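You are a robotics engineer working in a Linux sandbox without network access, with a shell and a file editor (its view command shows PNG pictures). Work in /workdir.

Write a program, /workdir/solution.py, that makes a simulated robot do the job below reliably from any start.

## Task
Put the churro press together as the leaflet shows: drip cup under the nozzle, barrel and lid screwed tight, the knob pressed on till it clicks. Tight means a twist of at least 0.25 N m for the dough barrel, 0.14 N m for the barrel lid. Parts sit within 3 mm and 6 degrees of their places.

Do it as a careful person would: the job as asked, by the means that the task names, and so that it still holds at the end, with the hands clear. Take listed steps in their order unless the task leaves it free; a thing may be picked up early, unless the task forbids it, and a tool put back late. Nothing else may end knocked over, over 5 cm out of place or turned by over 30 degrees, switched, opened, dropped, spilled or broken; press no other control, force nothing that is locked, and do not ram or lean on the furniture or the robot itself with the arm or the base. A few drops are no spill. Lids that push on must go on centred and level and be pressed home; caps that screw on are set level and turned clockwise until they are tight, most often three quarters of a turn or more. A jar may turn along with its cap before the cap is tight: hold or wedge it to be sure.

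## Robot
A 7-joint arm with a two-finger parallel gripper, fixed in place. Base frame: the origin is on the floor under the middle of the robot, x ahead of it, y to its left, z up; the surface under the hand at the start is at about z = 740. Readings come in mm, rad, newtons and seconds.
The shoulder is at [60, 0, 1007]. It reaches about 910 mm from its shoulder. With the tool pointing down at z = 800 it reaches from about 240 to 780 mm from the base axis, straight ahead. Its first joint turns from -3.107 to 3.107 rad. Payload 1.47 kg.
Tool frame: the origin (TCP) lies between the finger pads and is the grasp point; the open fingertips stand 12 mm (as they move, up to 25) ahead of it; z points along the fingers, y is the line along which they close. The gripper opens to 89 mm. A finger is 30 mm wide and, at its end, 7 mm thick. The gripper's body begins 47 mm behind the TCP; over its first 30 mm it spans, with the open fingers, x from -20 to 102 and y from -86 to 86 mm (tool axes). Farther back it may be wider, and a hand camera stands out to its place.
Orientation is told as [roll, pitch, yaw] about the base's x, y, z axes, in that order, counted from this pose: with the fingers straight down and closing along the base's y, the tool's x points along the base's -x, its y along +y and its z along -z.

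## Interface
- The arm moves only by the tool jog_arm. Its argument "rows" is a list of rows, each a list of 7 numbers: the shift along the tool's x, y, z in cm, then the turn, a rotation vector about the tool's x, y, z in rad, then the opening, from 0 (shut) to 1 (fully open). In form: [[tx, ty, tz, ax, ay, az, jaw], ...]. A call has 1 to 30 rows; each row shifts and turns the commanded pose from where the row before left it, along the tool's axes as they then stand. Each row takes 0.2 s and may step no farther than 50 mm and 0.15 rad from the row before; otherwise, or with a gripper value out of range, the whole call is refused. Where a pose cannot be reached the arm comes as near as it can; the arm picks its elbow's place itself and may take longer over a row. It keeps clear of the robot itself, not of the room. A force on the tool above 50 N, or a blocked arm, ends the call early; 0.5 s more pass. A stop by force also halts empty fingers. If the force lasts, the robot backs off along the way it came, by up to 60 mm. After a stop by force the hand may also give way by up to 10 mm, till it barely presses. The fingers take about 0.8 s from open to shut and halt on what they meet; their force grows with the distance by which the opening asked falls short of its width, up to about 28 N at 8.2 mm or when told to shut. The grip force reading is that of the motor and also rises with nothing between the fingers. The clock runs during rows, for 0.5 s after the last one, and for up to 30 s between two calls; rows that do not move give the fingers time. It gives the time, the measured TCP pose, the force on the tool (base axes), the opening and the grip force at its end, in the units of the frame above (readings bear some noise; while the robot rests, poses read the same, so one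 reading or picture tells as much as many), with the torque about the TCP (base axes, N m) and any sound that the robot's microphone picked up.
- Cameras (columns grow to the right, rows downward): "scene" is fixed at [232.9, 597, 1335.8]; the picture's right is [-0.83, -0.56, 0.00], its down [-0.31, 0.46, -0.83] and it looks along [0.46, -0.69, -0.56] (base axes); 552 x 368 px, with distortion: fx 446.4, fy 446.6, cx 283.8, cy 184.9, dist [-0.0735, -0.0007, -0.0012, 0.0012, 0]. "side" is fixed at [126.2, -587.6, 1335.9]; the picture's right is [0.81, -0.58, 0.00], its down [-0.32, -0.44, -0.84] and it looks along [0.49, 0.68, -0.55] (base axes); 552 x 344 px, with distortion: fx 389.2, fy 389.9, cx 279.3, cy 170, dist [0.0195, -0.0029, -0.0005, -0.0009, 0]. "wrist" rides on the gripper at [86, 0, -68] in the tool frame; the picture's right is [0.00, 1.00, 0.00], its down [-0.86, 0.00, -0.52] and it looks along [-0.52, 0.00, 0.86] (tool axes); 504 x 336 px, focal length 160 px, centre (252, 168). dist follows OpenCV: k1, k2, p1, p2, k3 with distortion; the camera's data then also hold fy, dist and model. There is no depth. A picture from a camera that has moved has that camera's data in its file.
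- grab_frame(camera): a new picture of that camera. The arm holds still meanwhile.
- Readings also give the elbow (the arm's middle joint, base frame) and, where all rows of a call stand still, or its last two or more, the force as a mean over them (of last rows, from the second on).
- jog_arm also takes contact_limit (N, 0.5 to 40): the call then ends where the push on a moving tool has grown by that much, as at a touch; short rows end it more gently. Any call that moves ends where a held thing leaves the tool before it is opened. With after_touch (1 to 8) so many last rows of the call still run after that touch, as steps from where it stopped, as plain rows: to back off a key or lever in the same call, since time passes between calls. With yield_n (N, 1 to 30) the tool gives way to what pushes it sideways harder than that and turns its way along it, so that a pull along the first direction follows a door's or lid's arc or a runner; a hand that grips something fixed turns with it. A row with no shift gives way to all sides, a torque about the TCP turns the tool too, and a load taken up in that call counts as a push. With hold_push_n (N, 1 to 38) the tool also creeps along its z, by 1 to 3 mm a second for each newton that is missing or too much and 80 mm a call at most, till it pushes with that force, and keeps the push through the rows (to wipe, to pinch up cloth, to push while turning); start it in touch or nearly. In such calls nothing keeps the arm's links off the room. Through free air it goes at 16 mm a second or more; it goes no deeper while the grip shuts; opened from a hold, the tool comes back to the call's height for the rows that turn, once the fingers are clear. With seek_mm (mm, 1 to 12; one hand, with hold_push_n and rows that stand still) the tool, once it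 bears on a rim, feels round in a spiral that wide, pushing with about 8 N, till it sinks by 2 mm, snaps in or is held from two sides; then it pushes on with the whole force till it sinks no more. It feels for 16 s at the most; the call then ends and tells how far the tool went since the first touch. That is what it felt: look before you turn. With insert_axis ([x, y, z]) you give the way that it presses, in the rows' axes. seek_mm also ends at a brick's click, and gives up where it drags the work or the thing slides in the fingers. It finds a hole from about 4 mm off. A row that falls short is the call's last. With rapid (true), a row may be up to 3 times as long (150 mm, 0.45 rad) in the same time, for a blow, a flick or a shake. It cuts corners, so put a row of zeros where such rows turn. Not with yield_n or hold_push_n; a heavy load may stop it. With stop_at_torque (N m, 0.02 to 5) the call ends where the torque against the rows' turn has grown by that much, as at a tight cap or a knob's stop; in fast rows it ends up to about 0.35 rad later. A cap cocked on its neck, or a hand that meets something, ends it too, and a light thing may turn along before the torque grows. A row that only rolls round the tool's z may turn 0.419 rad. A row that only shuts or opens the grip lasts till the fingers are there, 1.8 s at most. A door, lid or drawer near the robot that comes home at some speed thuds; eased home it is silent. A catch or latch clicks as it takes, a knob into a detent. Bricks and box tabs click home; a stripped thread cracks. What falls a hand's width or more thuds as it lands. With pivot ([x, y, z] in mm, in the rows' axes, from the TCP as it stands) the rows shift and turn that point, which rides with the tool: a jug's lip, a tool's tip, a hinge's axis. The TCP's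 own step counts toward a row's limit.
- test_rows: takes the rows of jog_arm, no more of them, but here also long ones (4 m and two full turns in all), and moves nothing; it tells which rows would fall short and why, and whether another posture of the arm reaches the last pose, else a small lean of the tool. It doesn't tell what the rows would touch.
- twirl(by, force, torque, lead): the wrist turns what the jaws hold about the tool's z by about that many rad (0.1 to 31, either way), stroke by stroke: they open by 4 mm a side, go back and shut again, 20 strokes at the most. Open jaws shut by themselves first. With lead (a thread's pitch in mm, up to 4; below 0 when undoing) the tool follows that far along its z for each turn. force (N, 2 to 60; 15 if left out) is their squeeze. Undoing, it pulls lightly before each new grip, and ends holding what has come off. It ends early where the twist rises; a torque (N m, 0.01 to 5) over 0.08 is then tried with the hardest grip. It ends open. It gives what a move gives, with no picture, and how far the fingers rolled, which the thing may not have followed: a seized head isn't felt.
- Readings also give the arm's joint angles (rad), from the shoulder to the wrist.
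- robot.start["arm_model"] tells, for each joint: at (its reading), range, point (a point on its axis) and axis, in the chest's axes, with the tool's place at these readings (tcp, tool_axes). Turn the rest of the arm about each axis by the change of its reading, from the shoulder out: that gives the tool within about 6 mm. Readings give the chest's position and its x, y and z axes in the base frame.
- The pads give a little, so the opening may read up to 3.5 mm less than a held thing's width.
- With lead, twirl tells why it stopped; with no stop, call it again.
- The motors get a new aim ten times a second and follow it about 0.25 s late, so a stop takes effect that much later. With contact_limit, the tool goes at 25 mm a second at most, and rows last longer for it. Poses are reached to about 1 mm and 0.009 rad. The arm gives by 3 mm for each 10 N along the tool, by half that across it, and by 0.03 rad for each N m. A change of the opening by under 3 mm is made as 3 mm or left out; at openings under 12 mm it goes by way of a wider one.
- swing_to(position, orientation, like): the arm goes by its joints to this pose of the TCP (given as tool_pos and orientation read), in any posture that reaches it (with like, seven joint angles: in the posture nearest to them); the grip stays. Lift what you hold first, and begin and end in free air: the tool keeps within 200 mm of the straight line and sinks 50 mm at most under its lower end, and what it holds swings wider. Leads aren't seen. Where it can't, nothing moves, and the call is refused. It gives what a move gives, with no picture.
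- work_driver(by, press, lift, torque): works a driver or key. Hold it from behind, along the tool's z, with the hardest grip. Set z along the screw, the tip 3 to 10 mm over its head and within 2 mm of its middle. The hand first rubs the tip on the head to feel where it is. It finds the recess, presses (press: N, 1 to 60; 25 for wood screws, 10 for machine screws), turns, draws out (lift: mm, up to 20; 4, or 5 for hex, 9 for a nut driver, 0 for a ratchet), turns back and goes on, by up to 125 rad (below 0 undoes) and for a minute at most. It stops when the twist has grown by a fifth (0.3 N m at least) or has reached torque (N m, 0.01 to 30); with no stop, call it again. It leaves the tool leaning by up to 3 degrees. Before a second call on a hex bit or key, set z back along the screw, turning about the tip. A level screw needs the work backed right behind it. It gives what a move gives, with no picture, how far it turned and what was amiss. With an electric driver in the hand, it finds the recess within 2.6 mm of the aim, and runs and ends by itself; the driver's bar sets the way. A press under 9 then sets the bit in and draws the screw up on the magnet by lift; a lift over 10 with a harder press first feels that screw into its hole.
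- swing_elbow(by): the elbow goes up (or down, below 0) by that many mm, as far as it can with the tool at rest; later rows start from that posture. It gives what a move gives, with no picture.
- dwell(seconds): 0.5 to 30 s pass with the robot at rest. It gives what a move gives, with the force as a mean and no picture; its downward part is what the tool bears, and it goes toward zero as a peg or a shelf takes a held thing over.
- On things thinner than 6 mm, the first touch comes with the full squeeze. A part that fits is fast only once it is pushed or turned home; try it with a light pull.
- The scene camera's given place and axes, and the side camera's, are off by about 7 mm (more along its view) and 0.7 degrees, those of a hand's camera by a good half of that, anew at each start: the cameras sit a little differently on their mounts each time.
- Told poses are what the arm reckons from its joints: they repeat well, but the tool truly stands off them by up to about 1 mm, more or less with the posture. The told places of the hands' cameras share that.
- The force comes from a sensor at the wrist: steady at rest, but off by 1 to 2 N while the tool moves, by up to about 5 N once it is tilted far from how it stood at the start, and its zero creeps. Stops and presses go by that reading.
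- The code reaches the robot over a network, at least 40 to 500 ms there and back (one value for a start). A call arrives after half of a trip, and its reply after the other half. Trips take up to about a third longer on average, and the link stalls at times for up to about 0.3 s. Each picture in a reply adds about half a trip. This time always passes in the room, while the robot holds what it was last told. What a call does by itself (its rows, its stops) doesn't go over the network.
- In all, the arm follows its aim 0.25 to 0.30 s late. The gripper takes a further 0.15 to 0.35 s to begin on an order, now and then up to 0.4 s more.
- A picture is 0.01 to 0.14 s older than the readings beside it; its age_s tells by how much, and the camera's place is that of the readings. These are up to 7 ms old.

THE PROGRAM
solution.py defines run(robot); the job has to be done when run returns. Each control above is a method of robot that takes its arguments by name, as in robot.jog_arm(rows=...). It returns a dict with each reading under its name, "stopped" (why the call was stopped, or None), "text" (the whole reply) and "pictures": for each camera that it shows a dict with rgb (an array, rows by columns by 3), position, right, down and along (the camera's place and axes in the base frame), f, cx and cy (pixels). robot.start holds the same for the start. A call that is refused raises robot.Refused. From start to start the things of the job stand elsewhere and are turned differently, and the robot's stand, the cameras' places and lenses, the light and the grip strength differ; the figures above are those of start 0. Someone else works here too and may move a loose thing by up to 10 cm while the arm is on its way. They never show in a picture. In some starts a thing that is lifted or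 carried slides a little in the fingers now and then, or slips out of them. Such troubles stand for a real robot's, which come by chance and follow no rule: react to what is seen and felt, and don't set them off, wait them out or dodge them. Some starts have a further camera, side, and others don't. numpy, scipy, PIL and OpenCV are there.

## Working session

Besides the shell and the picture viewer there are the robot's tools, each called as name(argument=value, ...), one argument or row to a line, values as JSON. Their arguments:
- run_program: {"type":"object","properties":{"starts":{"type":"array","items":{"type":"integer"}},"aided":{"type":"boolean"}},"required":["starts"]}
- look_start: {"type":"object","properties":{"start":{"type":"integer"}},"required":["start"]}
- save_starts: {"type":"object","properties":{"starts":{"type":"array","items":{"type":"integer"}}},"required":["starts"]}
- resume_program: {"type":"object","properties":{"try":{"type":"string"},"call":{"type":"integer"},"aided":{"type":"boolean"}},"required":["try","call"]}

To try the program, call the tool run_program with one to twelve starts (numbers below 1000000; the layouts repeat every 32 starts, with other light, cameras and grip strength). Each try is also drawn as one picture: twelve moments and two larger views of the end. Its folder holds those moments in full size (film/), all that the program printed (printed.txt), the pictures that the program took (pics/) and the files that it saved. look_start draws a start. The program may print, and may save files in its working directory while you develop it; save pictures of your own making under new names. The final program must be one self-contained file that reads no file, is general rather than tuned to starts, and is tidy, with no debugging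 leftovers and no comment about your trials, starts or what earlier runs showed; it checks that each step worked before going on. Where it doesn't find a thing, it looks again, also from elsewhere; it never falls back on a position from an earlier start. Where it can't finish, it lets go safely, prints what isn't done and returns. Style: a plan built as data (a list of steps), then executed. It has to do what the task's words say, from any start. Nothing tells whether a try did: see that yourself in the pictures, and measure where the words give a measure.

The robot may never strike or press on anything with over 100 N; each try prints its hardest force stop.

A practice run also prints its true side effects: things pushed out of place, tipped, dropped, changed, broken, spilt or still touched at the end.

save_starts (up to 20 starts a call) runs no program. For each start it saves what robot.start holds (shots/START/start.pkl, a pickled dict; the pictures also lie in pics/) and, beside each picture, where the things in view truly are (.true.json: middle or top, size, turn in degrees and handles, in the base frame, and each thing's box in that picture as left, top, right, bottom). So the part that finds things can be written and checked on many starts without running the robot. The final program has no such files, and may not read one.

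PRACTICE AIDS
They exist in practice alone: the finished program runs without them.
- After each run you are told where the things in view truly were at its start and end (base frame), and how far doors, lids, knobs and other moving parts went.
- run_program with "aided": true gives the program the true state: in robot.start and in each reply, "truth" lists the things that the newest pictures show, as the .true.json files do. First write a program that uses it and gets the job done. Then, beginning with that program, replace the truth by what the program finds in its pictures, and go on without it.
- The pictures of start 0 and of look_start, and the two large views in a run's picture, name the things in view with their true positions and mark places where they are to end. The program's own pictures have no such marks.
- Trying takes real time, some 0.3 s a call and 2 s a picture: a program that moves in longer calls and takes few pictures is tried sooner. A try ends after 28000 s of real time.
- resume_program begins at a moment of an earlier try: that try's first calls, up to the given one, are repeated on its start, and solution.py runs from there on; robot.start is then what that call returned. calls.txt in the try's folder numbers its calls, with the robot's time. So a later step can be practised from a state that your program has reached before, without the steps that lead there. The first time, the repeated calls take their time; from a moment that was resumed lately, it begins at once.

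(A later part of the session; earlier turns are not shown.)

run_program(
  starts=[800,801,802,803,804,805,806,807,808,809,810,811],
  aided=false,
)

```text
start 800: the program ran to its end; ended at 490 s after 246 calls; force stops 0; side effects: none; picture: runs/078_start800/film.png
truly, at the start (base frame, mm): press stand middle [635.0, -30.0, 787.0], turned -90.0 degrees; drip cup middle [570.0, -225.0, 753.0], turned -90.0 degrees; star nozzle middle [585.0, 255.0, 753.0], turned -90.0 degrees; sealing ring middle [585.0, 168.0, 755.0], turned -90.0 degrees; plunger middle [705.0, 165.0, 827.0], turned -90.0 degrees; cross handle middle [660.0, -270.0, 753.0], turned -90.0 degrees; dough barrel middle [705.0, 250.0, 799.0], turned -90.0 degrees; barrel lid middle [570.0, -312.0, 753.0], turned -90.0 degrees; top knob middle [727.0, -270.0, 756.0], turned -90.0 degrees; grey spares tray middle [645.0, -270.0, 746.0], turned -90.0 degrees
truly, at the end (base frame, mm): press stand middle [636.0, -30.0, 787.0], turned -90.0 degrees; drip cup middle [653.0, -31.0, 763.0], turned -37.0 degrees; star nozzle middle [653.0, -31.0, 809.0], turned -162.0 degrees; sealing ring middle [653.0, -30.0, 821.0], turned 177.0 degrees; plunger middle [653.0, -30.0, 907.0], turned -107.0 degrees; cross handle middle [653.0, -31.0, 973.0], turned -90.0 degrees; dough barrel middle [653.0, -30.0, 879.0], turned -134.0 degrees; barrel lid middle [653.0, -30.0, 933.0], turned -55.0 degrees; top knob middle [653.0, -30.0, 994.0], turned -96.0 degrees; grey parts tray middle [645.0, 210.0, 746.0], turned -90.0 degrees; grey spares tray middle [645.0, -270.0, 746.0], turned -90.0 degrees

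start 801: the program ran to its end; ended at 623 s after 248 calls; force stops 0; side effects: none; picture: runs/078_start801/film.png
truly, at the start (base frame, mm): press stand middle [636.0, -30.0, 787.0], turned -90.0 degrees; drip cup middle [570.0, -225.0, 753.0], turned -90.0 degrees; star nozzle middle [585.0, 255.0, 753.0], turned -90.0 degrees; sealing ring middle [585.0, 168.0, 755.0], turned -90.0 degrees; plunger middle [705.0, 165.0, 827.0], turned -90.0 degrees; cross handle middle [660.0, -270.0, 753.0], turned -90.0 degrees; dough barrel middle [705.0, 250.0, 799.0], turned -90.0 degrees; barrel lid middle [570.0, -312.0, 753.0], turned -90.0 degrees; top knob middle [727.0, -270.0, 756.0], turned -90.0 degrees; grey spares tray middle [645.0, -270.0, 746.0], turned -90.0 degrees
truly, at the end (base frame, mm): press stand middle [636.0, -30.0, 787.0], turned -90.0 degrees; drip cup middle [654.0, -30.0, 763.0], turned -31.0 degrees; star nozzle middle [653.0, -30.0, 809.0], turned -165.0 degrees; sealing ring middle [653.0, -29.0, 821.0], turned 177.0 degrees; plunger middle [653.0, -30.0, 907.0], turned -107.0 degrees; cross handle middle [653.0, -30.0, 973.0], turned -91.0 degrees; dough barrel middle [653.0, -30.0, 879.0], turned -139.0 degrees; barrel lid middle [653.0, -30.0, 933.0], turned -47.0 degrees; top knob middle [653.0, -30.0, 994.0], turned -91.0 degrees; grey parts tray middle [645.0, 210.0, 746.0], turned -90.0 degrees; grey spares tray middle [645.0, -270.0, 746.0], turned -90.0 degrees

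start 802: the program ran to its end; ended at 533 s after 242 calls; force stops 0; side effects: none; picture: runs/078_start802/film.png
truly, at the start (base frame, mm): press stand middle [679.0, -74.0, 787.0], turned -95.0 degrees; drip cup middle [572.0, -281.0, 753.0], turned -91.0 degrees; star nozzle middle [585.0, 205.0, 753.0], turned -90.0 degrees; sealing ring middle [585.0, 118.0, 755.0], turned -90.0 degrees; plunger middle [705.0, 115.0, 827.0], turned -90.0 degrees; cross handle middle [662.0, -328.0, 753.0], turned -91.0 degrees; dough barrel middle [705.0, 200.0, 799.0], turned -90.0 degrees; barrel lid middle [571.0, -368.0, 753.0], turned -91.0 degrees; top knob middle [729.0, -329.0, 756.0], turned -91.0 degrees; grey spares tray middle [647.0, -328.0, 746.0], turned -91.0 degrees
truly, at the end (base frame, mm): press stand middle [679.0, -74.0, 787.0], turned -95.0 degrees; drip cup middle [695.0, -76.0, 763.0], turned -130.0 degrees; star nozzle middle [696.0, -76.0, 809.0], turned -159.0 degrees; sealing ring middle [697.0, -75.0, 821.0], turned 174.0 degrees; plunger middle [696.0, -76.0, 907.0], turned -107.0 degrees; cross handle middle [696.0, -75.0, 973.0], turned -95.0 degrees; dough barrel middle [696.0, -76.0, 879.0], turned -136.0 degrees; barrel lid middle [696.0, -76.0, 933.0], turned -90.0 degrees; top knob middle [696.0, -76.0, 994.0], turned -83.0 degrees; grey parts tray middle [645.0, 160.0, 746.0], turned -90.0 degrees

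start 803: the program ran to its end; ended at 542 s after 250 calls; force stops 0; side effects: none; picture: runs/078_start803/film.png
truly, at the start (base frame, mm): press stand middle [668.0, -112.0, 787.0], turned -1.0 degrees; drip cup middle [570.0, -325.0, 753.0], turned -90.0 degrees; star nozzle middle [584.0, 153.0, 753.0], turned -87.0 degrees; sealing ring middle [589.0, 66.0, 755.0], turned -87.0 degrees; plunger middle [709.0, 71.0, 827.0], turned -87.0 degrees; cross handle middle [660.0, -370.0, 753.0], turned -90.0 degrees; dough barrel middle [704.0, 155.0, 799.0], turned -87.0 degrees; barrel lid middle [570.0, -412.0, 753.0], turned -90.0 degrees; top knob middle [727.0, -370.0, 756.0], turned -90.0 degrees; grey parts tray middle [646.0, 112.0, 746.0], turned -87.0 degrees
truly, at the end (base frame, mm): press stand middle [668.0, -112.0, 787.0], turned -1.0 degrees; drip cup middle [668.0, -95.0, 763.0], turned -36.0 degrees; star nozzle middle [668.0, -95.0, 809.0], turned -165.0 degrees; sealing ring middle [669.0, -94.0, 821.0], turned 172.0 degrees; plunger middle [668.0, -94.0, 907.0], turned -101.0 degrees; cross handle middle [668.0, -94.0, 973.0], turned -3.0 degrees; dough barrel middle [668.0, -95.0, 879.0], turned -140.0 degrees; barrel lid middle [668.0, -95.0, 933.0], turned -64.0 degrees; top knob middle [668.0, -94.0, 994.0], turned -93.0 degrees; grey parts tray middle [646.0, 112.0, 746.0], turned -87.0 degrees

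start 804: the program ran to its end; ended at 541 s after 237 calls; force stops 0; side effects: none; picture: runs/078_start804/film.png
truly, at the start (base frame, mm): press stand middle [638.0, -31.0, 787.0], turned -90.0 degrees; drip cup middle [564.0, -227.0, 753.0], turned -89.0 degrees; star nozzle middle [572.0, 247.0, 753.0], turned -87.0 degrees; sealing ring middle [578.0, 160.0, 755.0], turned -87.0 degrees; plunger middle [698.0, 164.0, 827.0], turned -87.0 degrees; cross handle middle [655.0, -270.0, 753.0], turned -89.0 degrees; dough barrel middle [693.0, 249.0, 799.0], turned -87.0 degrees; barrel lid middle [566.0, -314.0, 753.0], turned -89.0 degrees; top knob middle [722.0, -269.0, 756.0], turned -89.0 degrees; grey parts tray middle [635.0, 206.0, 746.0], turned -87.0 degrees
truly, at the end (base frame, mm): press stand middle [638.0, -31.0, 787.0], turned -90.0 degrees; drip cup middle [656.0, -30.0, 763.0], turned -125.0 degrees; star nozzle middle [656.0, -30.0, 809.0], turned 176.0 degrees; sealing ring middle [656.0, -31.0, 821.0], turned 176.0 degrees; plunger middle [656.0, -30.0, 907.0], turned -104.0 degrees; cross handle middle [656.0, -31.0, 973.0], turned -89.0 degrees; dough barrel middle [656.0, -31.0, 879.0], turned -124.0 degrees; barrel lid middle [656.0, -31.0, 933.0], turned -51.0 degrees; top knob middle [656.0, -30.0, 994.0], turned -95.0 degrees; grey parts tray middle [635.0, 206.0, 746.0], turned -87.0 degrees; grey spares tray middle [640.0, -271.0, 746.0], turned -89.0 degrees

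start 805: the program ran to its end; ended at 516 s after 252 calls; force stops 0; side effects: none; picture: runs/078_start805/film.png
truly, at the start (base frame, mm): press stand middle [636.0, 70.0, 787.0], turned -90.0 degrees; drip cup middle [570.0, -125.0, 753.0], turned -90.0 degrees; star nozzle middle [565.0, 348.0, 753.0], turned -84.0 degrees; sealing ring middle [574.0, 262.0, 755.0], turned -84.0 degrees; plunger middle [694.0, 271.0, 827.0], turned -84.0 degrees; cross handle middle [660.0, -170.0, 753.0], turned -90.0 degrees; dough barrel middle [685.0, 356.0, 799.0], turned -84.0 degrees; barrel lid middle [570.0, -212.0, 753.0], turned -90.0 degrees; top knob middle [727.0, -170.0, 756.0], turned -90.0 degrees; grey parts tray middle [629.0, 310.0, 746.0], turned -84.0 degrees
truly, at the end (base frame, mm): press stand middle [636.0, 70.0, 787.0], turned -90.0 degrees; drip cup middle [654.0, 69.0, 763.0], turned -123.0 degrees; star nozzle middle [653.0, 70.0, 809.0], turned -169.0 degrees; sealing ring middle [653.0, 70.0, 821.0], turned -173.0 degrees; plunger middle [653.0, 70.0, 907.0], turned -101.0 degrees; cross handle middle [654.0, 70.0, 973.0], turned 90.0 degrees; dough barrel middle [653.0, 70.0, 879.0], turned -150.0 degrees; barrel lid middle [653.0, 70.0, 933.0], turned -79.0 degrees; top knob middle [653.0, 70.0, 994.0], turned -81.0 degrees; grey spares tray middle [645.0, -170.0, 746.0], turned -90.0 degrees

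start 806: the program ran to its end; ended at 535 s after 237 calls; force stops 0; side effects: none; picture: runs/078_start806/film.png
truly, at the start (base frame, mm): press stand middle [678.0, -54.0, 787.0], turned 14.0 degrees; drip cup middle [572.0, -221.0, 753.0], turned -91.0 degrees; star nozzle middle [588.0, 255.0, 753.0], turned -91.0 degrees; sealing ring middle [587.0, 168.0, 755.0], turned -91.0 degrees; plunger middle [707.0, 163.0, 827.0], turned -91.0 degrees; cross handle middle [661.0, -267.0, 753.0], turned -91.0 degrees; dough barrel middle [708.0, 248.0, 799.0], turned -91.0 degrees; barrel lid middle [571.0, -308.0, 753.0], turned -91.0 degrees; top knob middle [728.0, -268.0, 756.0], turned -91.0 degrees; grey spares tray middle [646.0, -267.0, 746.0], turned -91.0 degrees; grey parts tray middle [648.0, 209.0, 746.0], turned -91.0 degrees
truly, at the end (base frame, mm): press stand middle [678.0, -54.0, 787.0], turned 14.0 degrees; drip cup middle [673.0, -38.0, 763.0], turned -114.0 degrees; star nozzle middle [673.0, -37.0, 809.0], turned -153.0 degrees; sealing ring middle [674.0, -37.0, 821.0], turned 177.0 degrees; plunger middle [674.0, -38.0, 907.0], turned -109.0 degrees; cross handle middle [673.0, -38.0, 973.0], turned 13.0 degrees; dough barrel middle [674.0, -37.0, 879.0], turned -134.0 degrees; barrel lid middle [674.0, -37.0, 933.0], turned -51.0 degrees; top knob middle [674.0, -38.0, 994.0], turned -83.0 degrees; grey parts tray middle [648.0, 209.0, 746.0], turned -91.0 degrees; grey spares tray middle [646.0, -267.0, 746.0], turned -91.0 degrees

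start 807: the program ran to its end; ended at 522 s after 259 calls; force stops 0; side effects: none; picture: runs/078_start807/film.png
truly, at the start (base frame, mm): press stand middle [695.0, 84.0, 787.0], turned -162.0 degrees; drip cup middle [570.0, -125.0, 753.0], turned -90.0 degrees; star nozzle middle [578.0, 357.0, 753.0], turned -89.0 degrees; sealing ring middle [579.0, 270.0, 755.0], turned -89.0 degrees; plunger middle [699.0, 268.0, 827.0], turned -89.0 degrees; cross handle middle [660.0, -170.0, 753.0], turned -90.0 degrees; dough barrel middle [698.0, 353.0, 799.0], turned -89.0 degrees; barrel lid middle [570.0, -212.0, 753.0], turned -90.0 degrees; top knob middle [727.0, -170.0, 756.0], turned -90.0 degrees
truly, at the end (base frame, mm): press stand middle [634.0, 106.0, 787.0], turned -162.0 degrees; drip cup middle [638.0, 90.0, 763.0], turned 25.0 degrees; star nozzle middle [639.0, 89.0, 809.0], turned -149.0 degrees; sealing ring middle [639.0, 88.0, 821.0], turned -176.0 degrees; plunger middle [639.0, 90.0, 907.0], turned -103.0 degrees; cross handle middle [639.0, 89.0, 973.0], turned 18.0 degrees; dough barrel middle [639.0, 89.0, 879.0], turned -144.0 degrees; barrel lid middle [639.0, 89.0, 933.0], turned -79.0 degrees; top knob middle [639.0, 90.0, 994.0], turned -78.0 degrees; grey spares tray middle [645.0, -170.0, 746.0], turned -90.0 degrees
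While trying to measure the stand: the stand has moved

start 808: the program ran to its end; ended at 546 s after 271 calls; force stops 0; side effects: none; picture: runs/078_start808/film.png
truly, at the start (base frame, mm): press stand middle [635.0, -80.0, 787.0], turned -90.0 degrees; drip cup middle [570.0, -275.0, 753.0], turned -90.0 degrees; star nozzle middle [585.0, 205.0, 753.0], turned -90.0 degrees; sealing ring middle [585.0, 118.0, 755.0], turned -90.0 degrees; plunger middle [705.0, 115.0, 827.0], turned -90.0 degrees; cross handle middle [660.0, -320.0, 753.0], turned -90.0 degrees; dough barrel middle [705.0, 200.0, 799.0], turned -90.0 degrees; barrel lid middle [570.0, -362.0, 753.0], turned -90.0 degrees; top knob middle [727.0, -320.0, 756.0], turned -90.0 degrees
truly, at the end (base frame, mm): press stand middle [635.0, -80.0, 787.0], turned -90.0 degrees; drip cup middle [653.0, -80.0, 763.0], turned -126.0 degrees; star nozzle middle [653.0, -80.0, 809.0], turned 172.0 degrees; sealing ring middle [654.0, -81.0, 821.0], turned 174.0 degrees; plunger middle [653.0, -80.0, 907.0], turned -108.0 degrees; cross handle middle [653.0, -80.0, 973.0], turned -90.0 degrees; dough barrel middle [653.0, -80.0, 879.0], turned -133.0 degrees; barrel lid middle [653.0, -80.0, 933.0], turned -56.0 degrees; top knob middle [653.0, -80.0, 994.0], turned -95.0 degrees; grey parts tray middle [645.0, 160.0, 746.0], turned -90.0 degrees
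While trying to lay the sealing ring on the nozzle: the sealing ring did not come up with the hand

start 809: the program ran to its end; ended at 588 s after 247 calls; force stops 0; side effects: none; picture: runs/078_start809/film.png
truly, at the start (base frame, mm): press stand middle [711.0, -115.0, 787.0], turned 102.0 degrees; drip cup middle [570.0, -325.0, 753.0], turned -90.0 degrees; star nozzle middle [570.0, 151.0, 753.0], turned -87.0 degrees; sealing ring middle [575.0, 64.0, 755.0], turned -87.0 degrees; plunger middle [695.0, 68.0, 827.0], turned -87.0 degrees; cross handle middle [660.0, -370.0, 753.0], turned -90.0 degrees; dough barrel middle [690.0, 153.0, 799.0], turned -87.0 degrees; barrel lid middle [570.0, -412.0, 753.0], turned -90.0 degrees; top knob middle [727.0, -370.0, 756.0], turned -90.0 degrees; grey parts tray middle [632.0, 109.0, 746.0], turned -87.0 degrees; grey spares tray middle [645.0, -370.0, 746.0], turned -90.0 degrees
truly, at the end (base frame, mm): press stand middle [680.0, -110.0, 787.0], turned 102.0 degrees; drip cup middle [663.0, -115.0, 763.0], turned -37.0 degrees; star nozzle middle [663.0, -114.0, 809.0], turned -157.0 degrees; sealing ring middle [664.0, -114.0, 821.0], turned 171.0 degrees; plunger middle [663.0, -114.0, 907.0], turned -104.0 degrees; cross handle middle [663.0, -114.0, 973.0], turned -78.0 degrees; dough barrel middle [663.0, -114.0, 879.0], turned -142.0 degrees; barrel lid middle [663.0, -114.0, 933.0], turned -65.0 degrees; top knob middle [663.0, -114.0, 994.0], turned -95.0 degrees; grey parts tray middle [632.0, 109.0, 746.0], turned -87.0 degrees

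start 810: the program ran to its end; ended at 559 s after 237 calls; force stops 0; side effects: none; picture: runs/078_start810/film.png
truly, at the start (base frame, mm): press stand middle [635.0, -30.0, 787.0], turned -90.0 degrees; drip cup middle [570.0, -225.0, 753.0], turned -90.0 degrees; star nozzle middle [579.0, 248.0, 753.0], turned -84.0 degrees; sealing ring middle [587.0, 162.0, 755.0], turned -84.0 degrees; plunger middle [707.0, 171.0, 827.0], turned -84.0 degrees; cross handle middle [660.0, -270.0, 753.0], turned -90.0 degrees; dough barrel middle [698.0, 255.0, 799.0], turned -84.0 degrees; barrel lid middle [570.0, -312.0, 753.0], turned -90.0 degrees; top knob middle [727.0, -270.0, 756.0], turned -90.0 degrees; grey spares tray middle [645.0, -270.0, 746.0], turned -90.0 degrees
truly, at the end (base frame, mm): press stand middle [636.0, -30.0, 787.0], turned -90.0 degrees; drip cup middle [652.0, -31.0, 763.0], turned -122.0 degrees; star nozzle middle [653.0, -31.0, 809.0], turned -159.0 degrees; sealing ring middle [653.0, -31.0, 821.0], turned 166.0 degrees; plunger middle [654.0, -30.0, 907.0], turned -102.0 degrees; cross handle middle [654.0, -31.0, 973.0], turned -89.0 degrees; dough barrel middle [653.0, -30.0, 879.0], turned -122.0 degrees; barrel lid middle [653.0, -30.0, 933.0], turned -61.0 degrees; top knob middle [654.0, -30.0, 994.0], turned -83.0 degrees; grey parts tray middle [643.0, 210.0, 746.0], turned -84.0 degrees; grey spares tray middle [645.0, -270.0, 746.0], turned -90.0 degrees

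start 811: the program ran to its end; ended at 699 s after 341 calls; force stops 0; side effects: none; picture: runs/078_start811/film.png
truly, at the start (base frame, mm): press stand middle [684.0, -47.0, 787.0], turned -123.0 degrees; drip cup middle [570.0, -225.0, 753.0], turned -90.0 degrees; star nozzle middle [585.0, 255.0, 753.0], turned -90.0 degrees; sealing ring middle [585.0, 168.0, 755.0], turned -90.0 degrees; plunger middle [705.0, 165.0, 827.0], turned -90.0 degrees; cross handle middle [660.0, -270.0, 753.0], turned -90.0 degrees; dough barrel middle [705.0, 250.0, 799.0], turned -90.0 degrees; barrel lid middle [570.0, -312.0, 753.0], turned -90.0 degrees; top knob middle [727.0, -270.0, 756.0], turned -90.0 degrees; grey parts tray middle [645.0, 210.0, 746.0], turned -90.0 degrees
truly, at the end (base frame, mm): press stand middle [684.0, -47.0, 787.0], turned -123.0 degrees; drip cup middle [699.0, -56.0, 763.0], turned -156.0 degrees; star nozzle middle [700.0, -57.0, 809.0], turned 169.0 degrees; sealing ring middle [699.0, -56.0, 821.0], turned 171.0 degrees; plunger middle [700.0, -56.0, 907.0], turned -111.0 degrees; cross handle middle [700.0, -56.0, 973.0], turned 57.0 degrees; dough barrel middle [699.0, -56.0, 879.0], turned -151.0 degrees; barrel lid middle [699.0, -56.0, 933.0], turned -58.0 degrees; top knob middle [700.0, -56.0, 994.0], turned -92.0 degrees; grey parts tray middle [645.0, 210.0, 746.0], turned -90.0 degrees; grey spares tray middle [645.0, -270.0, 746.0], turned -90.0 degrees
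While trying to screw the dough barrel tight: the arm was stopped: stopped in row 4: the held thing left the tool; the commanded pose is now the measured one
While trying to put the plunger into the barrel: the plunger slid in the fingers
While trying to put the cross handle on the rod: the arm was stopped: stopped in row 4: the held thing left the tool; the commanded pose is now the measured one
```

```bash
cd /workdir; md5sum solution.py dev/final_078.py; ls runs | tail -13; grep -n "opening" dev/mock.py | head -5; for s in 800 807 808 811; do echo $s; cat runs/078_start$s/printed.txt; done
```

```text
16cf470f333d0de32b7ba5c24b959ebb  solution.py
16cf470f333d0de32b7ba5c24b959ebb  dev/final_078.py
077_start606
078_start800
078_start801
078_start802
078_start803
078_start804
078_start805
078_start806
078_start807
078_start808
078_start809
078_start810
078_start811
21:        return {'tool_pos':s.T.p.tolist(),'orientation':Rotation.from_matrix(s.T.R@np.diag([-1.,1,-1])).as_euler('xyz').tolist(),'opening':s.o,'joint angles':[az,0,0,0,0,0,az-s.f],'wrist_force':[0,0,0],'text':'heard: snap' if s.o<1 else '','stopped':None,**k}
43:    def roomiest(options,opening,ignore=(),facing=0.0,least=1.):
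44:        st=ro(options,opening,ignore,facing,least); c=job.clearance(st,opening,ignore).min()
48:        if c<12: notes.append(f"{cur[0]}:{'pick' if len(st)==2 else 'at'} c{c:.0f} o{opening:.0f} l{st[0].lean:.2f}")
800
807
While trying to measure the stand: the stand has moved
808
While trying to lay the sealing ring on the nozzle: the sealing ring did not come up with the hand
811
While trying to screw the dough barrel tight: the arm was stopped: stopped in row 4: the held thing left the tool; the commanded pose is now the measured one
While trying to put the plunger into the barrel: the plunger slid in the fingers
While trying to put the cross handle on the rod: the arm was stopped: stopped in row 4: the held thing left the tool; the commanded pose is now the measured one
```

View /workdir/runs/078_start811/film.png

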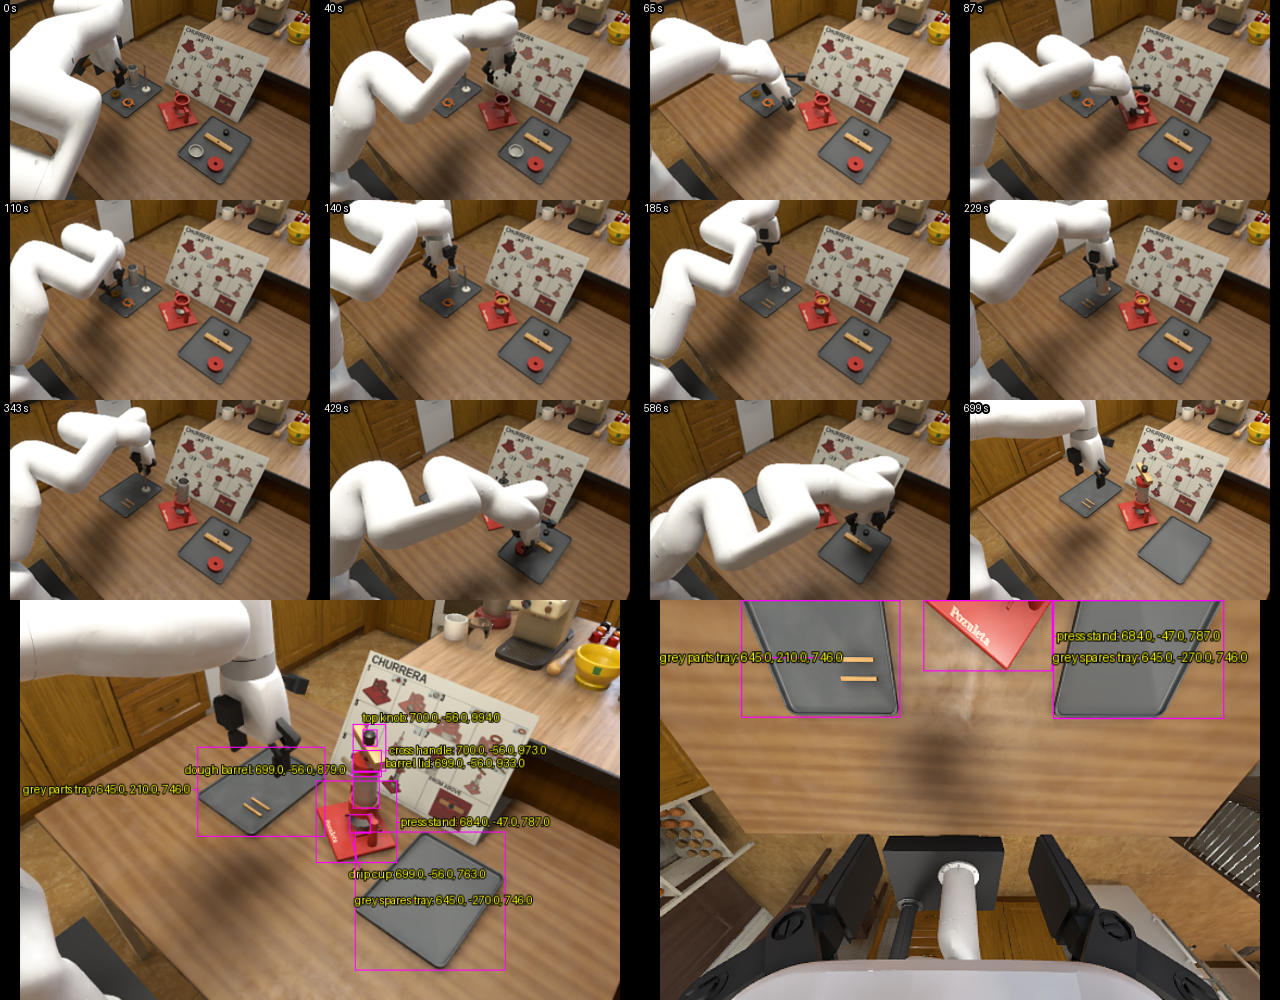

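```bash
cd /workdir; sed -i "s/'opening':s.o,'joint angles'/'opening':s.o,'finger_force':3.0,'joint angles'/" dev/mock.py; timeout 500 python dev/mock.py 'range(0,32,4)' 2>&1 | tail -10 | cut -c1-200
```

```text
0 | n166 t302 cpu17 | cup:pick c5 o70 l0.30 | slid0 0.3 | lid:pick c6 o72 l0.00
4 | n166 t303 cpu17 | cup:pick c5 o70 l0.30 | slid0 0.3 | lid:pick c6 o72 l0.00
8 | n166 t303 cpu14 | cup:pick c5 o70 l0.30 | slid0 0.3 | lid:pick c6 o72 l0.00
12 | n166 t301 cpu11 | cup:pick c5 o70 l0.30 | slid0 0.3 | lid:pick c6 o72 l0.00
16 | n166 t302 cpu11 | cup:pick c5 o70 l0.30 | slid0 0.3 | lid:pick c6 o72 l0.00
20 | n166 t302 cpu10 | cup:pick c5 o70 l0.30 | slid0 0.3 | lid:pick c6 o72 l0.00
24 | n166 t302 cpu15 | cup:pick c5 o70 l0.30 | slid0 0.3 | lid:pick c6 o72 l0.00
28 | n166 t302 cpu12 | cup:pick c5 o70 l0.30 | slid0 0.3 | lid:pick c7 o72 l0.00
```

run_program(
  starts=[812,813,814,815,816,817,818,819,820,821],
  aided=false,
)

```text
start 812: the program ran to its end; ended at 622 s after 244 calls; force stops 0; side effects: none; picture: runs/079_start812/film.png
truly, at the start (base frame, mm): press stand middle [635.0, -30.0, 787.0], turned -90.0 degrees; drip cup middle [570.0, -225.0, 753.0], turned -90.0 degrees; star nozzle middle [590.0, 256.0, 753.0], turned -92.0 degrees; sealing ring middle [586.0, 169.0, 755.0], turned -92.0 degrees; plunger middle [706.0, 161.0, 827.0], turned -92.0 degrees; cross handle middle [660.0, -270.0, 753.0], turned -90.0 degrees; dough barrel middle [709.0, 246.0, 799.0], turned -92.0 degrees; barrel lid middle [570.0, -312.0, 753.0], turned -90.0 degrees; top knob middle [727.0, -270.0, 756.0], turned -90.0 degrees; grey spares tray middle [645.0, -270.0, 746.0], turned -90.0 degrees
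truly, at the end (base frame, mm): press stand middle [636.0, -30.0, 787.0], turned -90.0 degrees; drip cup middle [653.0, -30.0, 763.0], turned -37.0 degrees; star nozzle middle [653.0, -30.0, 809.0], turned -155.0 degrees; sealing ring middle [653.0, -30.0, 821.0], turned 177.0 degrees; plunger middle [653.0, -30.0, 907.0], turned -110.0 degrees; cross handle middle [654.0, -31.0, 973.0], turned -91.0 degrees; dough barrel middle [653.0, -30.0, 879.0], turned -135.0 degrees; barrel lid middle [653.0, -30.0, 933.0], turned -55.0 degrees; top knob middle [653.0, -30.0, 994.0], turned -82.0 degrees; grey parts tray middle [648.0, 208.0, 746.0], turned -92.0 degrees; grey spares tray middle [645.0, -270.0, 746.0], turned -90.0 degrees

start 813: the program ran to its end; ended at 530 s after 270 calls; force stops 0; side effects: none; picture: runs/079_start813/film.png
truly, at the start (base frame, mm): press stand middle [675.0, -12.0, 787.0], turned -87.0 degrees; drip cup middle [570.0, -225.0, 753.0], turned -90.0 degrees; star nozzle middle [585.0, 255.0, 753.0], turned -90.0 degrees; sealing ring middle [585.0, 168.0, 755.0], turned -90.0 degrees; plunger middle [705.0, 165.0, 827.0], turned -90.0 degrees; cross handle middle [660.0, -270.0, 753.0], turned -90.0 degrees; dough barrel middle [705.0, 250.0, 799.0], turned -90.0 degrees; barrel lid middle [570.0, -312.0, 753.0], turned -90.0 degrees; top knob middle [727.0, -270.0, 756.0], turned -90.0 degrees; grey spares tray middle [645.0, -270.0, 746.0], turned -90.0 degrees; grey parts tray middle [645.0, 210.0, 746.0], turned -90.0 degrees
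truly, at the end (base frame, mm): press stand middle [675.0, -12.0, 787.0], turned -88.0 degrees; drip cup middle [692.0, -11.0, 763.0], turned -121.0 degrees; star nozzle middle [693.0, -12.0, 809.0], turned -151.0 degrees; sealing ring middle [693.0, -11.0, 821.0], turned 179.0 degrees; plunger middle [693.0, -11.0, 907.0], turned -105.0 degrees; cross handle middle [694.0, -11.0, 973.0], turned -87.0 degrees; dough barrel middle [693.0, -11.0, 879.0], turned -138.0 degrees; barrel lid middle [693.0, -11.0, 933.0], turned -46.0 degrees; top knob middle [693.0, -11.0, 994.0], turned -68.0 degrees; grey parts tray middle [645.0, 210.0, 746.0], turned -90.0 degrees; grey spares tray middle [645.0, -270.0, 746.0], turned -90.0 degrees

start 814: the program ran to its end; ended at 546 s after 243 calls; force stops 0; side effects: none; picture: runs/079_start814/film.png
truly, at the start (base frame, mm): press stand middle [685.0, -71.0, 787.0], turned 169.0 degrees; drip cup middle [572.0, -231.0, 753.0], turned -92.0 degrees; star nozzle middle [589.0, 251.0, 753.0], turned -90.0 degrees; sealing ring middle [589.0, 164.0, 755.0], turned -90.0 degrees; plunger middle [709.0, 161.0, 827.0], turned -90.0 degrees; cross handle middle [661.0, -279.0, 753.0], turned -92.0 degrees; dough barrel middle [709.0, 246.0, 799.0], turned -90.0 degrees; barrel lid middle [570.0, -318.0, 753.0], turned -92.0 degrees; top knob middle [728.0, -281.0, 756.0], turned -92.0 degrees; grey parts tray middle [649.0, 206.0, 746.0], turned -90.0 degrees
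truly, at the end (base frame, mm): press stand middle [685.0, -71.0, 787.0], turned 169.0 degrees; drip cup middle [681.0, -89.0, 763.0], turned -108.0 degrees; star nozzle middle [683.0, -88.0, 809.0], turned -168.0 degrees; sealing ring middle [683.0, -88.0, 821.0], turned 172.0 degrees; plunger middle [683.0, -88.0, 907.0], turned -111.0 degrees; cross handle middle [682.0, -88.0, 973.0], turned -10.0 degrees; dough barrel middle [682.0, -88.0, 879.0], turned -138.0 degrees; barrel lid middle [682.0, -88.0, 933.0], turned -49.0 degrees; top knob middle [683.0, -88.0, 994.0], turned -99.0 degrees; grey parts tray middle [649.0, 206.0, 746.0], turned -90.0 degrees

start 815: the program ran to its end; ended at 206 s after 120 calls; force stops 0; side effects: none; picture: runs/079_start815/film.png
truly, at the start (base frame, mm): press stand middle [635.0, -30.0, 787.0], turned -90.0 degrees; drip cup middle [565.0, -230.0, 753.0], turned -89.0 degrees; star nozzle middle [585.0, 255.0, 753.0], turned -90.0 degrees; sealing ring middle [585.0, 168.0, 755.0], turned -90.0 degrees; plunger middle [705.0, 165.0, 827.0], turned -90.0 degrees; cross handle middle [656.0, -273.0, 753.0], turned -89.0 degrees; dough barrel middle [705.0, 250.0, 799.0], turned -90.0 degrees; barrel lid middle [566.0, -317.0, 753.0], turned -89.0 degrees; top knob middle [723.0, -272.0, 756.0], turned -89.0 degrees; grey parts tray middle [645.0, 210.0, 746.0], turned -90.0 degrees
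truly, at the end (base frame, mm): press stand middle [635.0, -30.0, 787.0], turned -90.0 degrees; drip cup middle [653.0, -30.0, 763.0], turned -35.0 degrees; star nozzle middle [653.0, -30.0, 809.0], turned -152.0 degrees; sealing ring middle [590.0, -5.0, 757.0], turned -67.0 degrees; plunger middle [705.0, 165.0, 827.0], turned -90.0 degrees; cross handle middle [656.0, -273.0, 753.0], turned -89.0 degrees; dough barrel middle [705.0, 250.0, 799.0], turned -90.0 degrees; barrel lid middle [566.0, -317.0, 753.0], turned -89.0 degrees; top knob middle [723.0, -272.0, 756.0], turned -89.0 degrees; grey parts tray middle [645.0, 210.0, 746.0], turned -90.0 degrees; grey spares tray middle [641.0, -274.0, 746.0], turned -89.0 degrees
While trying to lay the sealing ring on the nozzle: the sealing ring is not in the fingers as it should be
While trying to lay the sealing ring on the nozzle: there is no room to take the sealing ring
While trying to lay the sealing ring on the nozzle: there is no room to take the sealing ring
While trying to lay the sealing ring on the nozzle: there is no room to take the sealing ring
While trying to lay the sealing ring on the nozzle: there is no room to take the sealing ring
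While trying to lay the sealing ring on the nozzle: there is no room to take the sealing ring
Not done: lay the sealing ring on the nozzle; screw the dough barrel tight; put the plunger into the barrel; screw the barrel lid tight; put the cross handle on the rod; press the top knob on till it clicks

start 816: the program ran to its end; ended at 515 s after 248 calls; force stops 0; side effects: none; picture: runs/079_start816/film.png
truly, at the start (base frame, mm): press stand middle [635.0, -30.0, 787.0], turned -90.0 degrees; drip cup middle [570.0, -225.0, 753.0], turned -90.0 degrees; star nozzle middle [581.0, 253.0, 753.0], turned -88.0 degrees; sealing ring middle [584.0, 166.0, 755.0], turned -88.0 degrees; plunger middle [704.0, 167.0, 827.0], turned -88.0 degrees; cross handle middle [660.0, -270.0, 753.0], turned -90.0 degrees; dough barrel middle [701.0, 252.0, 799.0], turned -88.0 degrees; barrel lid middle [570.0, -312.0, 753.0], turned -90.0 degrees; top knob middle [727.0, -270.0, 756.0], turned -90.0 degrees
truly, at the end (base frame, mm): press stand middle [635.0, -30.0, 787.0], turned -90.0 degrees; drip cup middle [654.0, -31.0, 763.0], turned -51.0 degrees; star nozzle middle [653.0, -30.0, 809.0], turned -162.0 degrees; sealing ring middle [654.0, -31.0, 821.0], turned 178.0 degrees; plunger middle [653.0, -31.0, 907.0], turned -106.0 degrees; cross handle middle [654.0, -30.0, 973.0], turned -91.0 degrees; dough barrel middle [653.0, -30.0, 879.0], turned -133.0 degrees; barrel lid middle [653.0, -30.0, 933.0], turned -58.0 degrees; top knob middle [653.0, -31.0, 994.0], turned -92.0 degrees; grey parts tray middle [642.0, 210.0, 746.0], turned -88.0 degrees; grey spares tray middle [645.0, -270.0, 746.0], turned -90.0 degrees

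start 817: the program ran to its end; ended at 542 s after 246 calls; force stops 0; side effects: none; picture: runs/079_start817/film.png
truly, at the start (base frame, mm): press stand middle [675.0, 16.0, 787.0], turned -19.0 degrees; drip cup middle [570.0, -175.0, 753.0], turned -90.0 degrees; star nozzle middle [585.0, 305.0, 753.0], turned -90.0 degrees; sealing ring middle [585.0, 218.0, 755.0], turned -90.0 degrees; plunger middle [705.0, 215.0, 827.0], turned -90.0 degrees; cross handle middle [660.0, -220.0, 753.0], turned -90.0 degrees; dough barrel middle [705.0, 300.0, 799.0], turned -90.0 degrees; barrel lid middle [570.0, -262.0, 753.0], turned -90.0 degrees; top knob middle [727.0, -220.0, 756.0], turned -90.0 degrees; grey spares tray middle [645.0, -220.0, 746.0], turned -90.0 degrees
truly, at the end (base frame, mm): press stand middle [675.0, 16.0, 787.0], turned -19.0 degrees; drip cup middle [681.0, 33.0, 763.0], turned 36.0 degrees; star nozzle middle [682.0, 33.0, 809.0], turned -174.0 degrees; sealing ring middle [682.0, 33.0, 821.0], turned -178.0 degrees; plunger middle [682.0, 32.0, 907.0], turned -105.0 degrees; cross handle middle [681.0, 32.0, 973.0], turned -21.0 degrees; dough barrel middle [681.0, 33.0, 879.0], turned -75.0 degrees; barrel lid middle [681.0, 33.0, 933.0], turned -45.0 degrees; top knob middle [682.0, 32.0, 994.0], turned -93.0 degrees; grey spares tray middle [645.0, -220.0, 746.0], turned -90.0 degrees; grey parts tray middle [645.0, 260.0, 746.0], turned -90.0 degrees

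start 818: the program ran to its end; ended at 571 s after 243 calls; force stops 0; side effects: none; picture: runs/079_start818/film.png
truly, at the start (base frame, mm): press stand middle [680.0, 80.0, 787.0], turned 66.0 degrees; drip cup middle [570.0, -125.0, 753.0], turned -90.0 degrees; star nozzle middle [575.0, 355.0, 753.0], turned -89.0 degrees; sealing ring middle [575.0, 268.0, 755.0], turned -89.0 degrees; plunger middle [695.0, 266.0, 827.0], turned -89.0 degrees; cross handle middle [660.0, -170.0, 753.0], turned -90.0 degrees; dough barrel middle [695.0, 351.0, 799.0], turned -89.0 degrees; barrel lid middle [570.0, -212.0, 753.0], turned -90.0 degrees; top knob middle [727.0, -170.0, 756.0], turned -90.0 degrees; grey spares tray middle [645.0, -170.0, 746.0], turned -90.0 degrees
truly, at the end (base frame, mm): press stand middle [680.0, 80.0, 787.0], turned 66.0 degrees; drip cup middle [664.0, 87.0, 763.0], turned -61.0 degrees; star nozzle middle [664.0, 87.0, 809.0], turned -152.0 degrees; sealing ring middle [664.0, 87.0, 821.0], turned -172.0 degrees; plunger middle [664.0, 88.0, 907.0], turned -103.0 degrees; cross handle middle [665.0, 88.0, 973.0], turned 64.0 degrees; dough barrel middle [664.0, 87.0, 879.0], turned -143.0 degrees; barrel lid middle [664.0, 87.0, 933.0], turned -80.0 degrees; top knob middle [664.0, 88.0, 994.0], turned -79.0 degrees; grey spares tray middle [645.0, -170.0, 746.0], turned -90.0 degrees

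start 819: the program ran to its end; ended at 631 s after 265 calls; force stops 0; side effects: none; picture: runs/079_start819/film.png
truly, at the start (base frame, mm): press stand middle [640.0, -56.0, 787.0], turned -88.0 degrees; drip cup middle [570.0, -225.0, 753.0], turned -90.0 degrees; star nozzle middle [590.0, 248.0, 753.0], turned -89.0 degrees; sealing ring middle [591.0, 161.0, 755.0], turned -89.0 degrees; plunger middle [711.0, 160.0, 827.0], turned -89.0 degrees; cross handle middle [660.0, -270.0, 753.0], turned -90.0 degrees; dough barrel middle [710.0, 245.0, 799.0], turned -89.0 degrees; barrel lid middle [570.0, -312.0, 753.0], turned -90.0 degrees; top knob middle [727.0, -270.0, 756.0], turned -90.0 degrees; grey parts tray middle [651.0, 204.0, 746.0], turned -89.0 degrees
truly, at the end (base frame, mm): press stand middle [640.0, -56.0, 787.0], turned -88.0 degrees; drip cup middle [657.0, -55.0, 763.0], turned -139.0 degrees; star nozzle middle [657.0, -55.0, 809.0], turned -160.0 degrees; sealing ring middle [658.0, -55.0, 821.0], turned 175.0 degrees; plunger middle [657.0, -55.0, 907.0], turned -107.0 degrees; cross handle middle [657.0, -56.0, 973.0], turned -87.0 degrees; dough barrel middle [657.0, -55.0, 879.0], turned -136.0 degrees; barrel lid middle [657.0, -55.0, 933.0], turned -45.0 degrees; top knob middle [657.0, -55.0, 994.0], turned -92.0 degrees; grey parts tray middle [651.0, 204.0, 746.0], turned -89.0 degrees; grey spares tray middle [645.0, -270.0, 746.0], turned -90.0 degrees

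start 820: the program ran to its end; ended at 513 s after 247 calls; force stops 0; side effects: none; picture: runs/079_start820/film.png
truly, at the start (base frame, mm): press stand middle [683.0, 75.0, 787.0], turned -72.0 degrees; drip cup middle [573.0, -133.0, 753.0], turned -91.0 degrees; star nozzle middle [585.0, 348.0, 753.0], turned -89.0 degrees; sealing ring middle [587.0, 261.0, 755.0], turned -89.0 degrees; plunger middle [707.0, 261.0, 827.0], turned -89.0 degrees; cross handle middle [662.0, -179.0, 753.0], turned -91.0 degrees; dough barrel middle [705.0, 346.0, 799.0], turned -89.0 degrees; barrel lid middle [572.0, -220.0, 753.0], turned -91.0 degrees; top knob middle [729.0, -180.0, 756.0], turned -91.0 degrees; grey spares tray middle [647.0, -179.0, 746.0], turned -91.0 degrees
truly, at the end (base frame, mm): press stand middle [684.0, 76.0, 787.0], turned -72.0 degrees; drip cup middle [699.0, 81.0, 763.0], turned -105.0 degrees; star nozzle middle [700.0, 81.0, 809.0], turned -172.0 degrees; sealing ring middle [701.0, 80.0, 821.0], turned -172.0 degrees; plunger middle [701.0, 81.0, 907.0], turned -103.0 degrees; cross handle middle [701.0, 81.0, 973.0], turned -72.0 degrees; dough barrel middle [700.0, 81.0, 879.0], turned -138.0 degrees; barrel lid middle [700.0, 81.0, 933.0], turned -76.0 degrees; top knob middle [701.0, 81.0, 994.0], turned -78.0 degrees; grey spares tray middle [647.0, -179.0, 746.0], turned -91.0 degrees

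start 821: the program ran to its end; ended at 548 s after 258 calls; force stops 0; side effects: none; picture: runs/079_start821/film.png
truly, at the start (base frame, mm): press stand middle [715.0, 61.0, 787.0], turned 96.0 degrees; drip cup middle [570.0, -125.0, 753.0], turned -90.0 degrees; star nozzle middle [583.0, 360.0, 753.0], turned -90.0 degrees; sealing ring middle [583.0, 273.0, 755.0], turned -90.0 degrees; plunger middle [703.0, 270.0, 827.0], turned -90.0 degrees; cross handle middle [660.0, -170.0, 753.0], turned -90.0 degrees; dough barrel middle [703.0, 355.0, 799.0], turned -90.0 degrees; barrel lid middle [570.0, -212.0, 753.0], turned -90.0 degrees; top knob middle [727.0, -170.0, 756.0], turned -90.0 degrees; grey spares tray middle [645.0, -170.0, 746.0], turned -90.0 degrees
truly, at the end (base frame, mm): press stand middle [683.0, 57.0, 787.0], turned 96.0 degrees; drip cup middle [666.0, 56.0, 763.0], turned -121.0 degrees; star nozzle middle [666.0, 55.0, 809.0], turned -157.0 degrees; sealing ring middle [666.0, 55.0, 821.0], turned -175.0 degrees; plunger middle [666.0, 55.0, 907.0], turned -105.0 degrees; cross handle middle [666.0, 56.0, 973.0], turned -84.0 degrees; dough barrel middle [666.0, 56.0, 879.0], turned -148.0 degrees; barrel lid middle [666.0, 56.0, 933.0], turned -85.0 degrees; top knob middle [666.0, 55.0, 994.0], turned -81.0 degrees; grey spares tray middle [645.0, -170.0, 746.0], turned -90.0 degrees
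```

```bash
cd /workdir; ls runs/079_start815 runs/079_start815/pics | head -90 | tr '\n' ' '; echo; sed -n 78,125p runs/079_start815/calls.txt | tr '\n' ';'; cat dev/mp.py
```

```text
runs/079_start815: calls.txt film film.png pics printed.txt solution.py  runs/079_start815/pics: 000_scene.json 000_scene.png 000_side.json 000_side.png 000_wrist.json 000_wrist.png 004_wrist.json 004_wrist.png 006_wrist.json 006_wrist.png 008_wrist.json 008_wrist.png 012_wrist.json 012_wrist.png 015_wrist.json 015_wrist.png 017_wrist.json 017_wrist.png 023_wrist.json 023_wrist.png 025_wrist.json 025_wrist.png 032_wrist.json 032_wrist.png 035_wrist.json 035_wrist.png 040_wrist.json 040_wrist.png 059_wrist.json 059_wrist.png 061_wrist.json 061_wrist.png 066_wrist.json 066_wrist.png 069_wrist.json 069_wrist.png 074_wrist.json 074_wrist.png 079_wrist.json 079_wrist.png 081_wrist.json 081_wrist.png 088_wrist.json 088_wrist.png 093_wrist.json 093_wrist.png 095_wrist.json 095_wrist.png 102_wrist.json 102_wrist.png 107_wrist.json 107_wrist.png 108_wrist.json 108_wrist.png 112_wrist.json 112_wrist.png 115_wrist.json 115_wrist.png 117_wrist.json 117_wrist.png 122_wrist.json 122_wrist.png 124_wrist.json 124_wrist.png 126_wrist.json 126_wrist.png 130_wrist.json 130_wrist.png 132_wrist.json 132_wrist.png 134_wrist.json 134_wrist.png 
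78 136.9 s jog_arm;79 137.9 s jog_arm;80 139.8 s jog_arm;81 141.5 s jog_arm;82 142.9 s jog_arm;83 143.1 s grab_frame;84 145.1 s jog_arm;85 148.7 s jog_arm;86 149.8 s jog_arm;87 149.9 s grab_frame;88 150.4 s grab_frame;89 152.1 s jog_arm;90 153.6 s jog_arm;91 154.8 s jog_arm;92 154.9 s grab_frame;93 158.3 s jog_arm;94 158.5 s grab_frame;95 164.0 s jog_arm;96 164.2 s grab_frame;97 169.3 s jog_arm;98 172.4 s jog_arm;99 173.5 s jog_arm;100 173.6 s grab_frame;101 175.6 s jog_arm;102 175.8 s grab_frame;103 177.9 s jog_arm;104 178.0 s grab_frame;105 183.0 s jog_arm;106 184.7 s jog_arm;107 184.8 s grab_frame;108 187.1 s jog_arm;109 187.2 s grab_frame;110 189.4 s jog_arm;111 189.6 s grab_frame;112 192.5 s jog_arm;113 193.9 s jog_arm;114 195.6 s jog_arm;115 197.1 s jog_arm;116 198.8 s jog_arm;117 200.2 s jog_arm;118 201.9 s jog_arm;119 203.4 s jog_arm;120 206.2 s jog_arm;# usage: mp.py RUN first last [cols] [scale] -> montage of the program's pictures (by index)
import sys,glob,cv2,json,numpy as np
d=sys.argv[1]; fs=sorted(glob.glob(f'/workdir/runs/{d}/pics/*wrist.png'))[1:]
idx=eval(sys.argv[2]); nc=int(sys.argv[3]); sc=float(sys.argv[4]) if len(sys.argv)>4 else 1
calls=[l.split() for l in open(f'/workdir/runs/{d}/calls.txt') if 'grab' in l]
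ims=[]
for k in idx:
    im=cv2.imread(fs[k])[:250]; im=cv2.resize(im,None,fx=sc,fy=sc,interpolation=cv2.INTER_AREA if sc<1 else cv2.INTER_CUBIC)
    j=json.load(open(fs[k][:-3]+'json')); cv2.putText(im,f"{k} c{calls[k][0]} {calls[k][1]}s {[round(x) for x in j['position']]}",(3,14),0,.45,(255,0,255),1); ims.append(im)
while len(ims)%nc: ims.append(ims[0]*0)
cv2.imwrite(sys.argv[5] if len(sys.argv)>5 else '/workdir/dev/a.png',np.vstack([np.hstack(ims[i:i+nc]) for i in range(0,len(ims),nc)]))
print(len(fs),len(calls))
```

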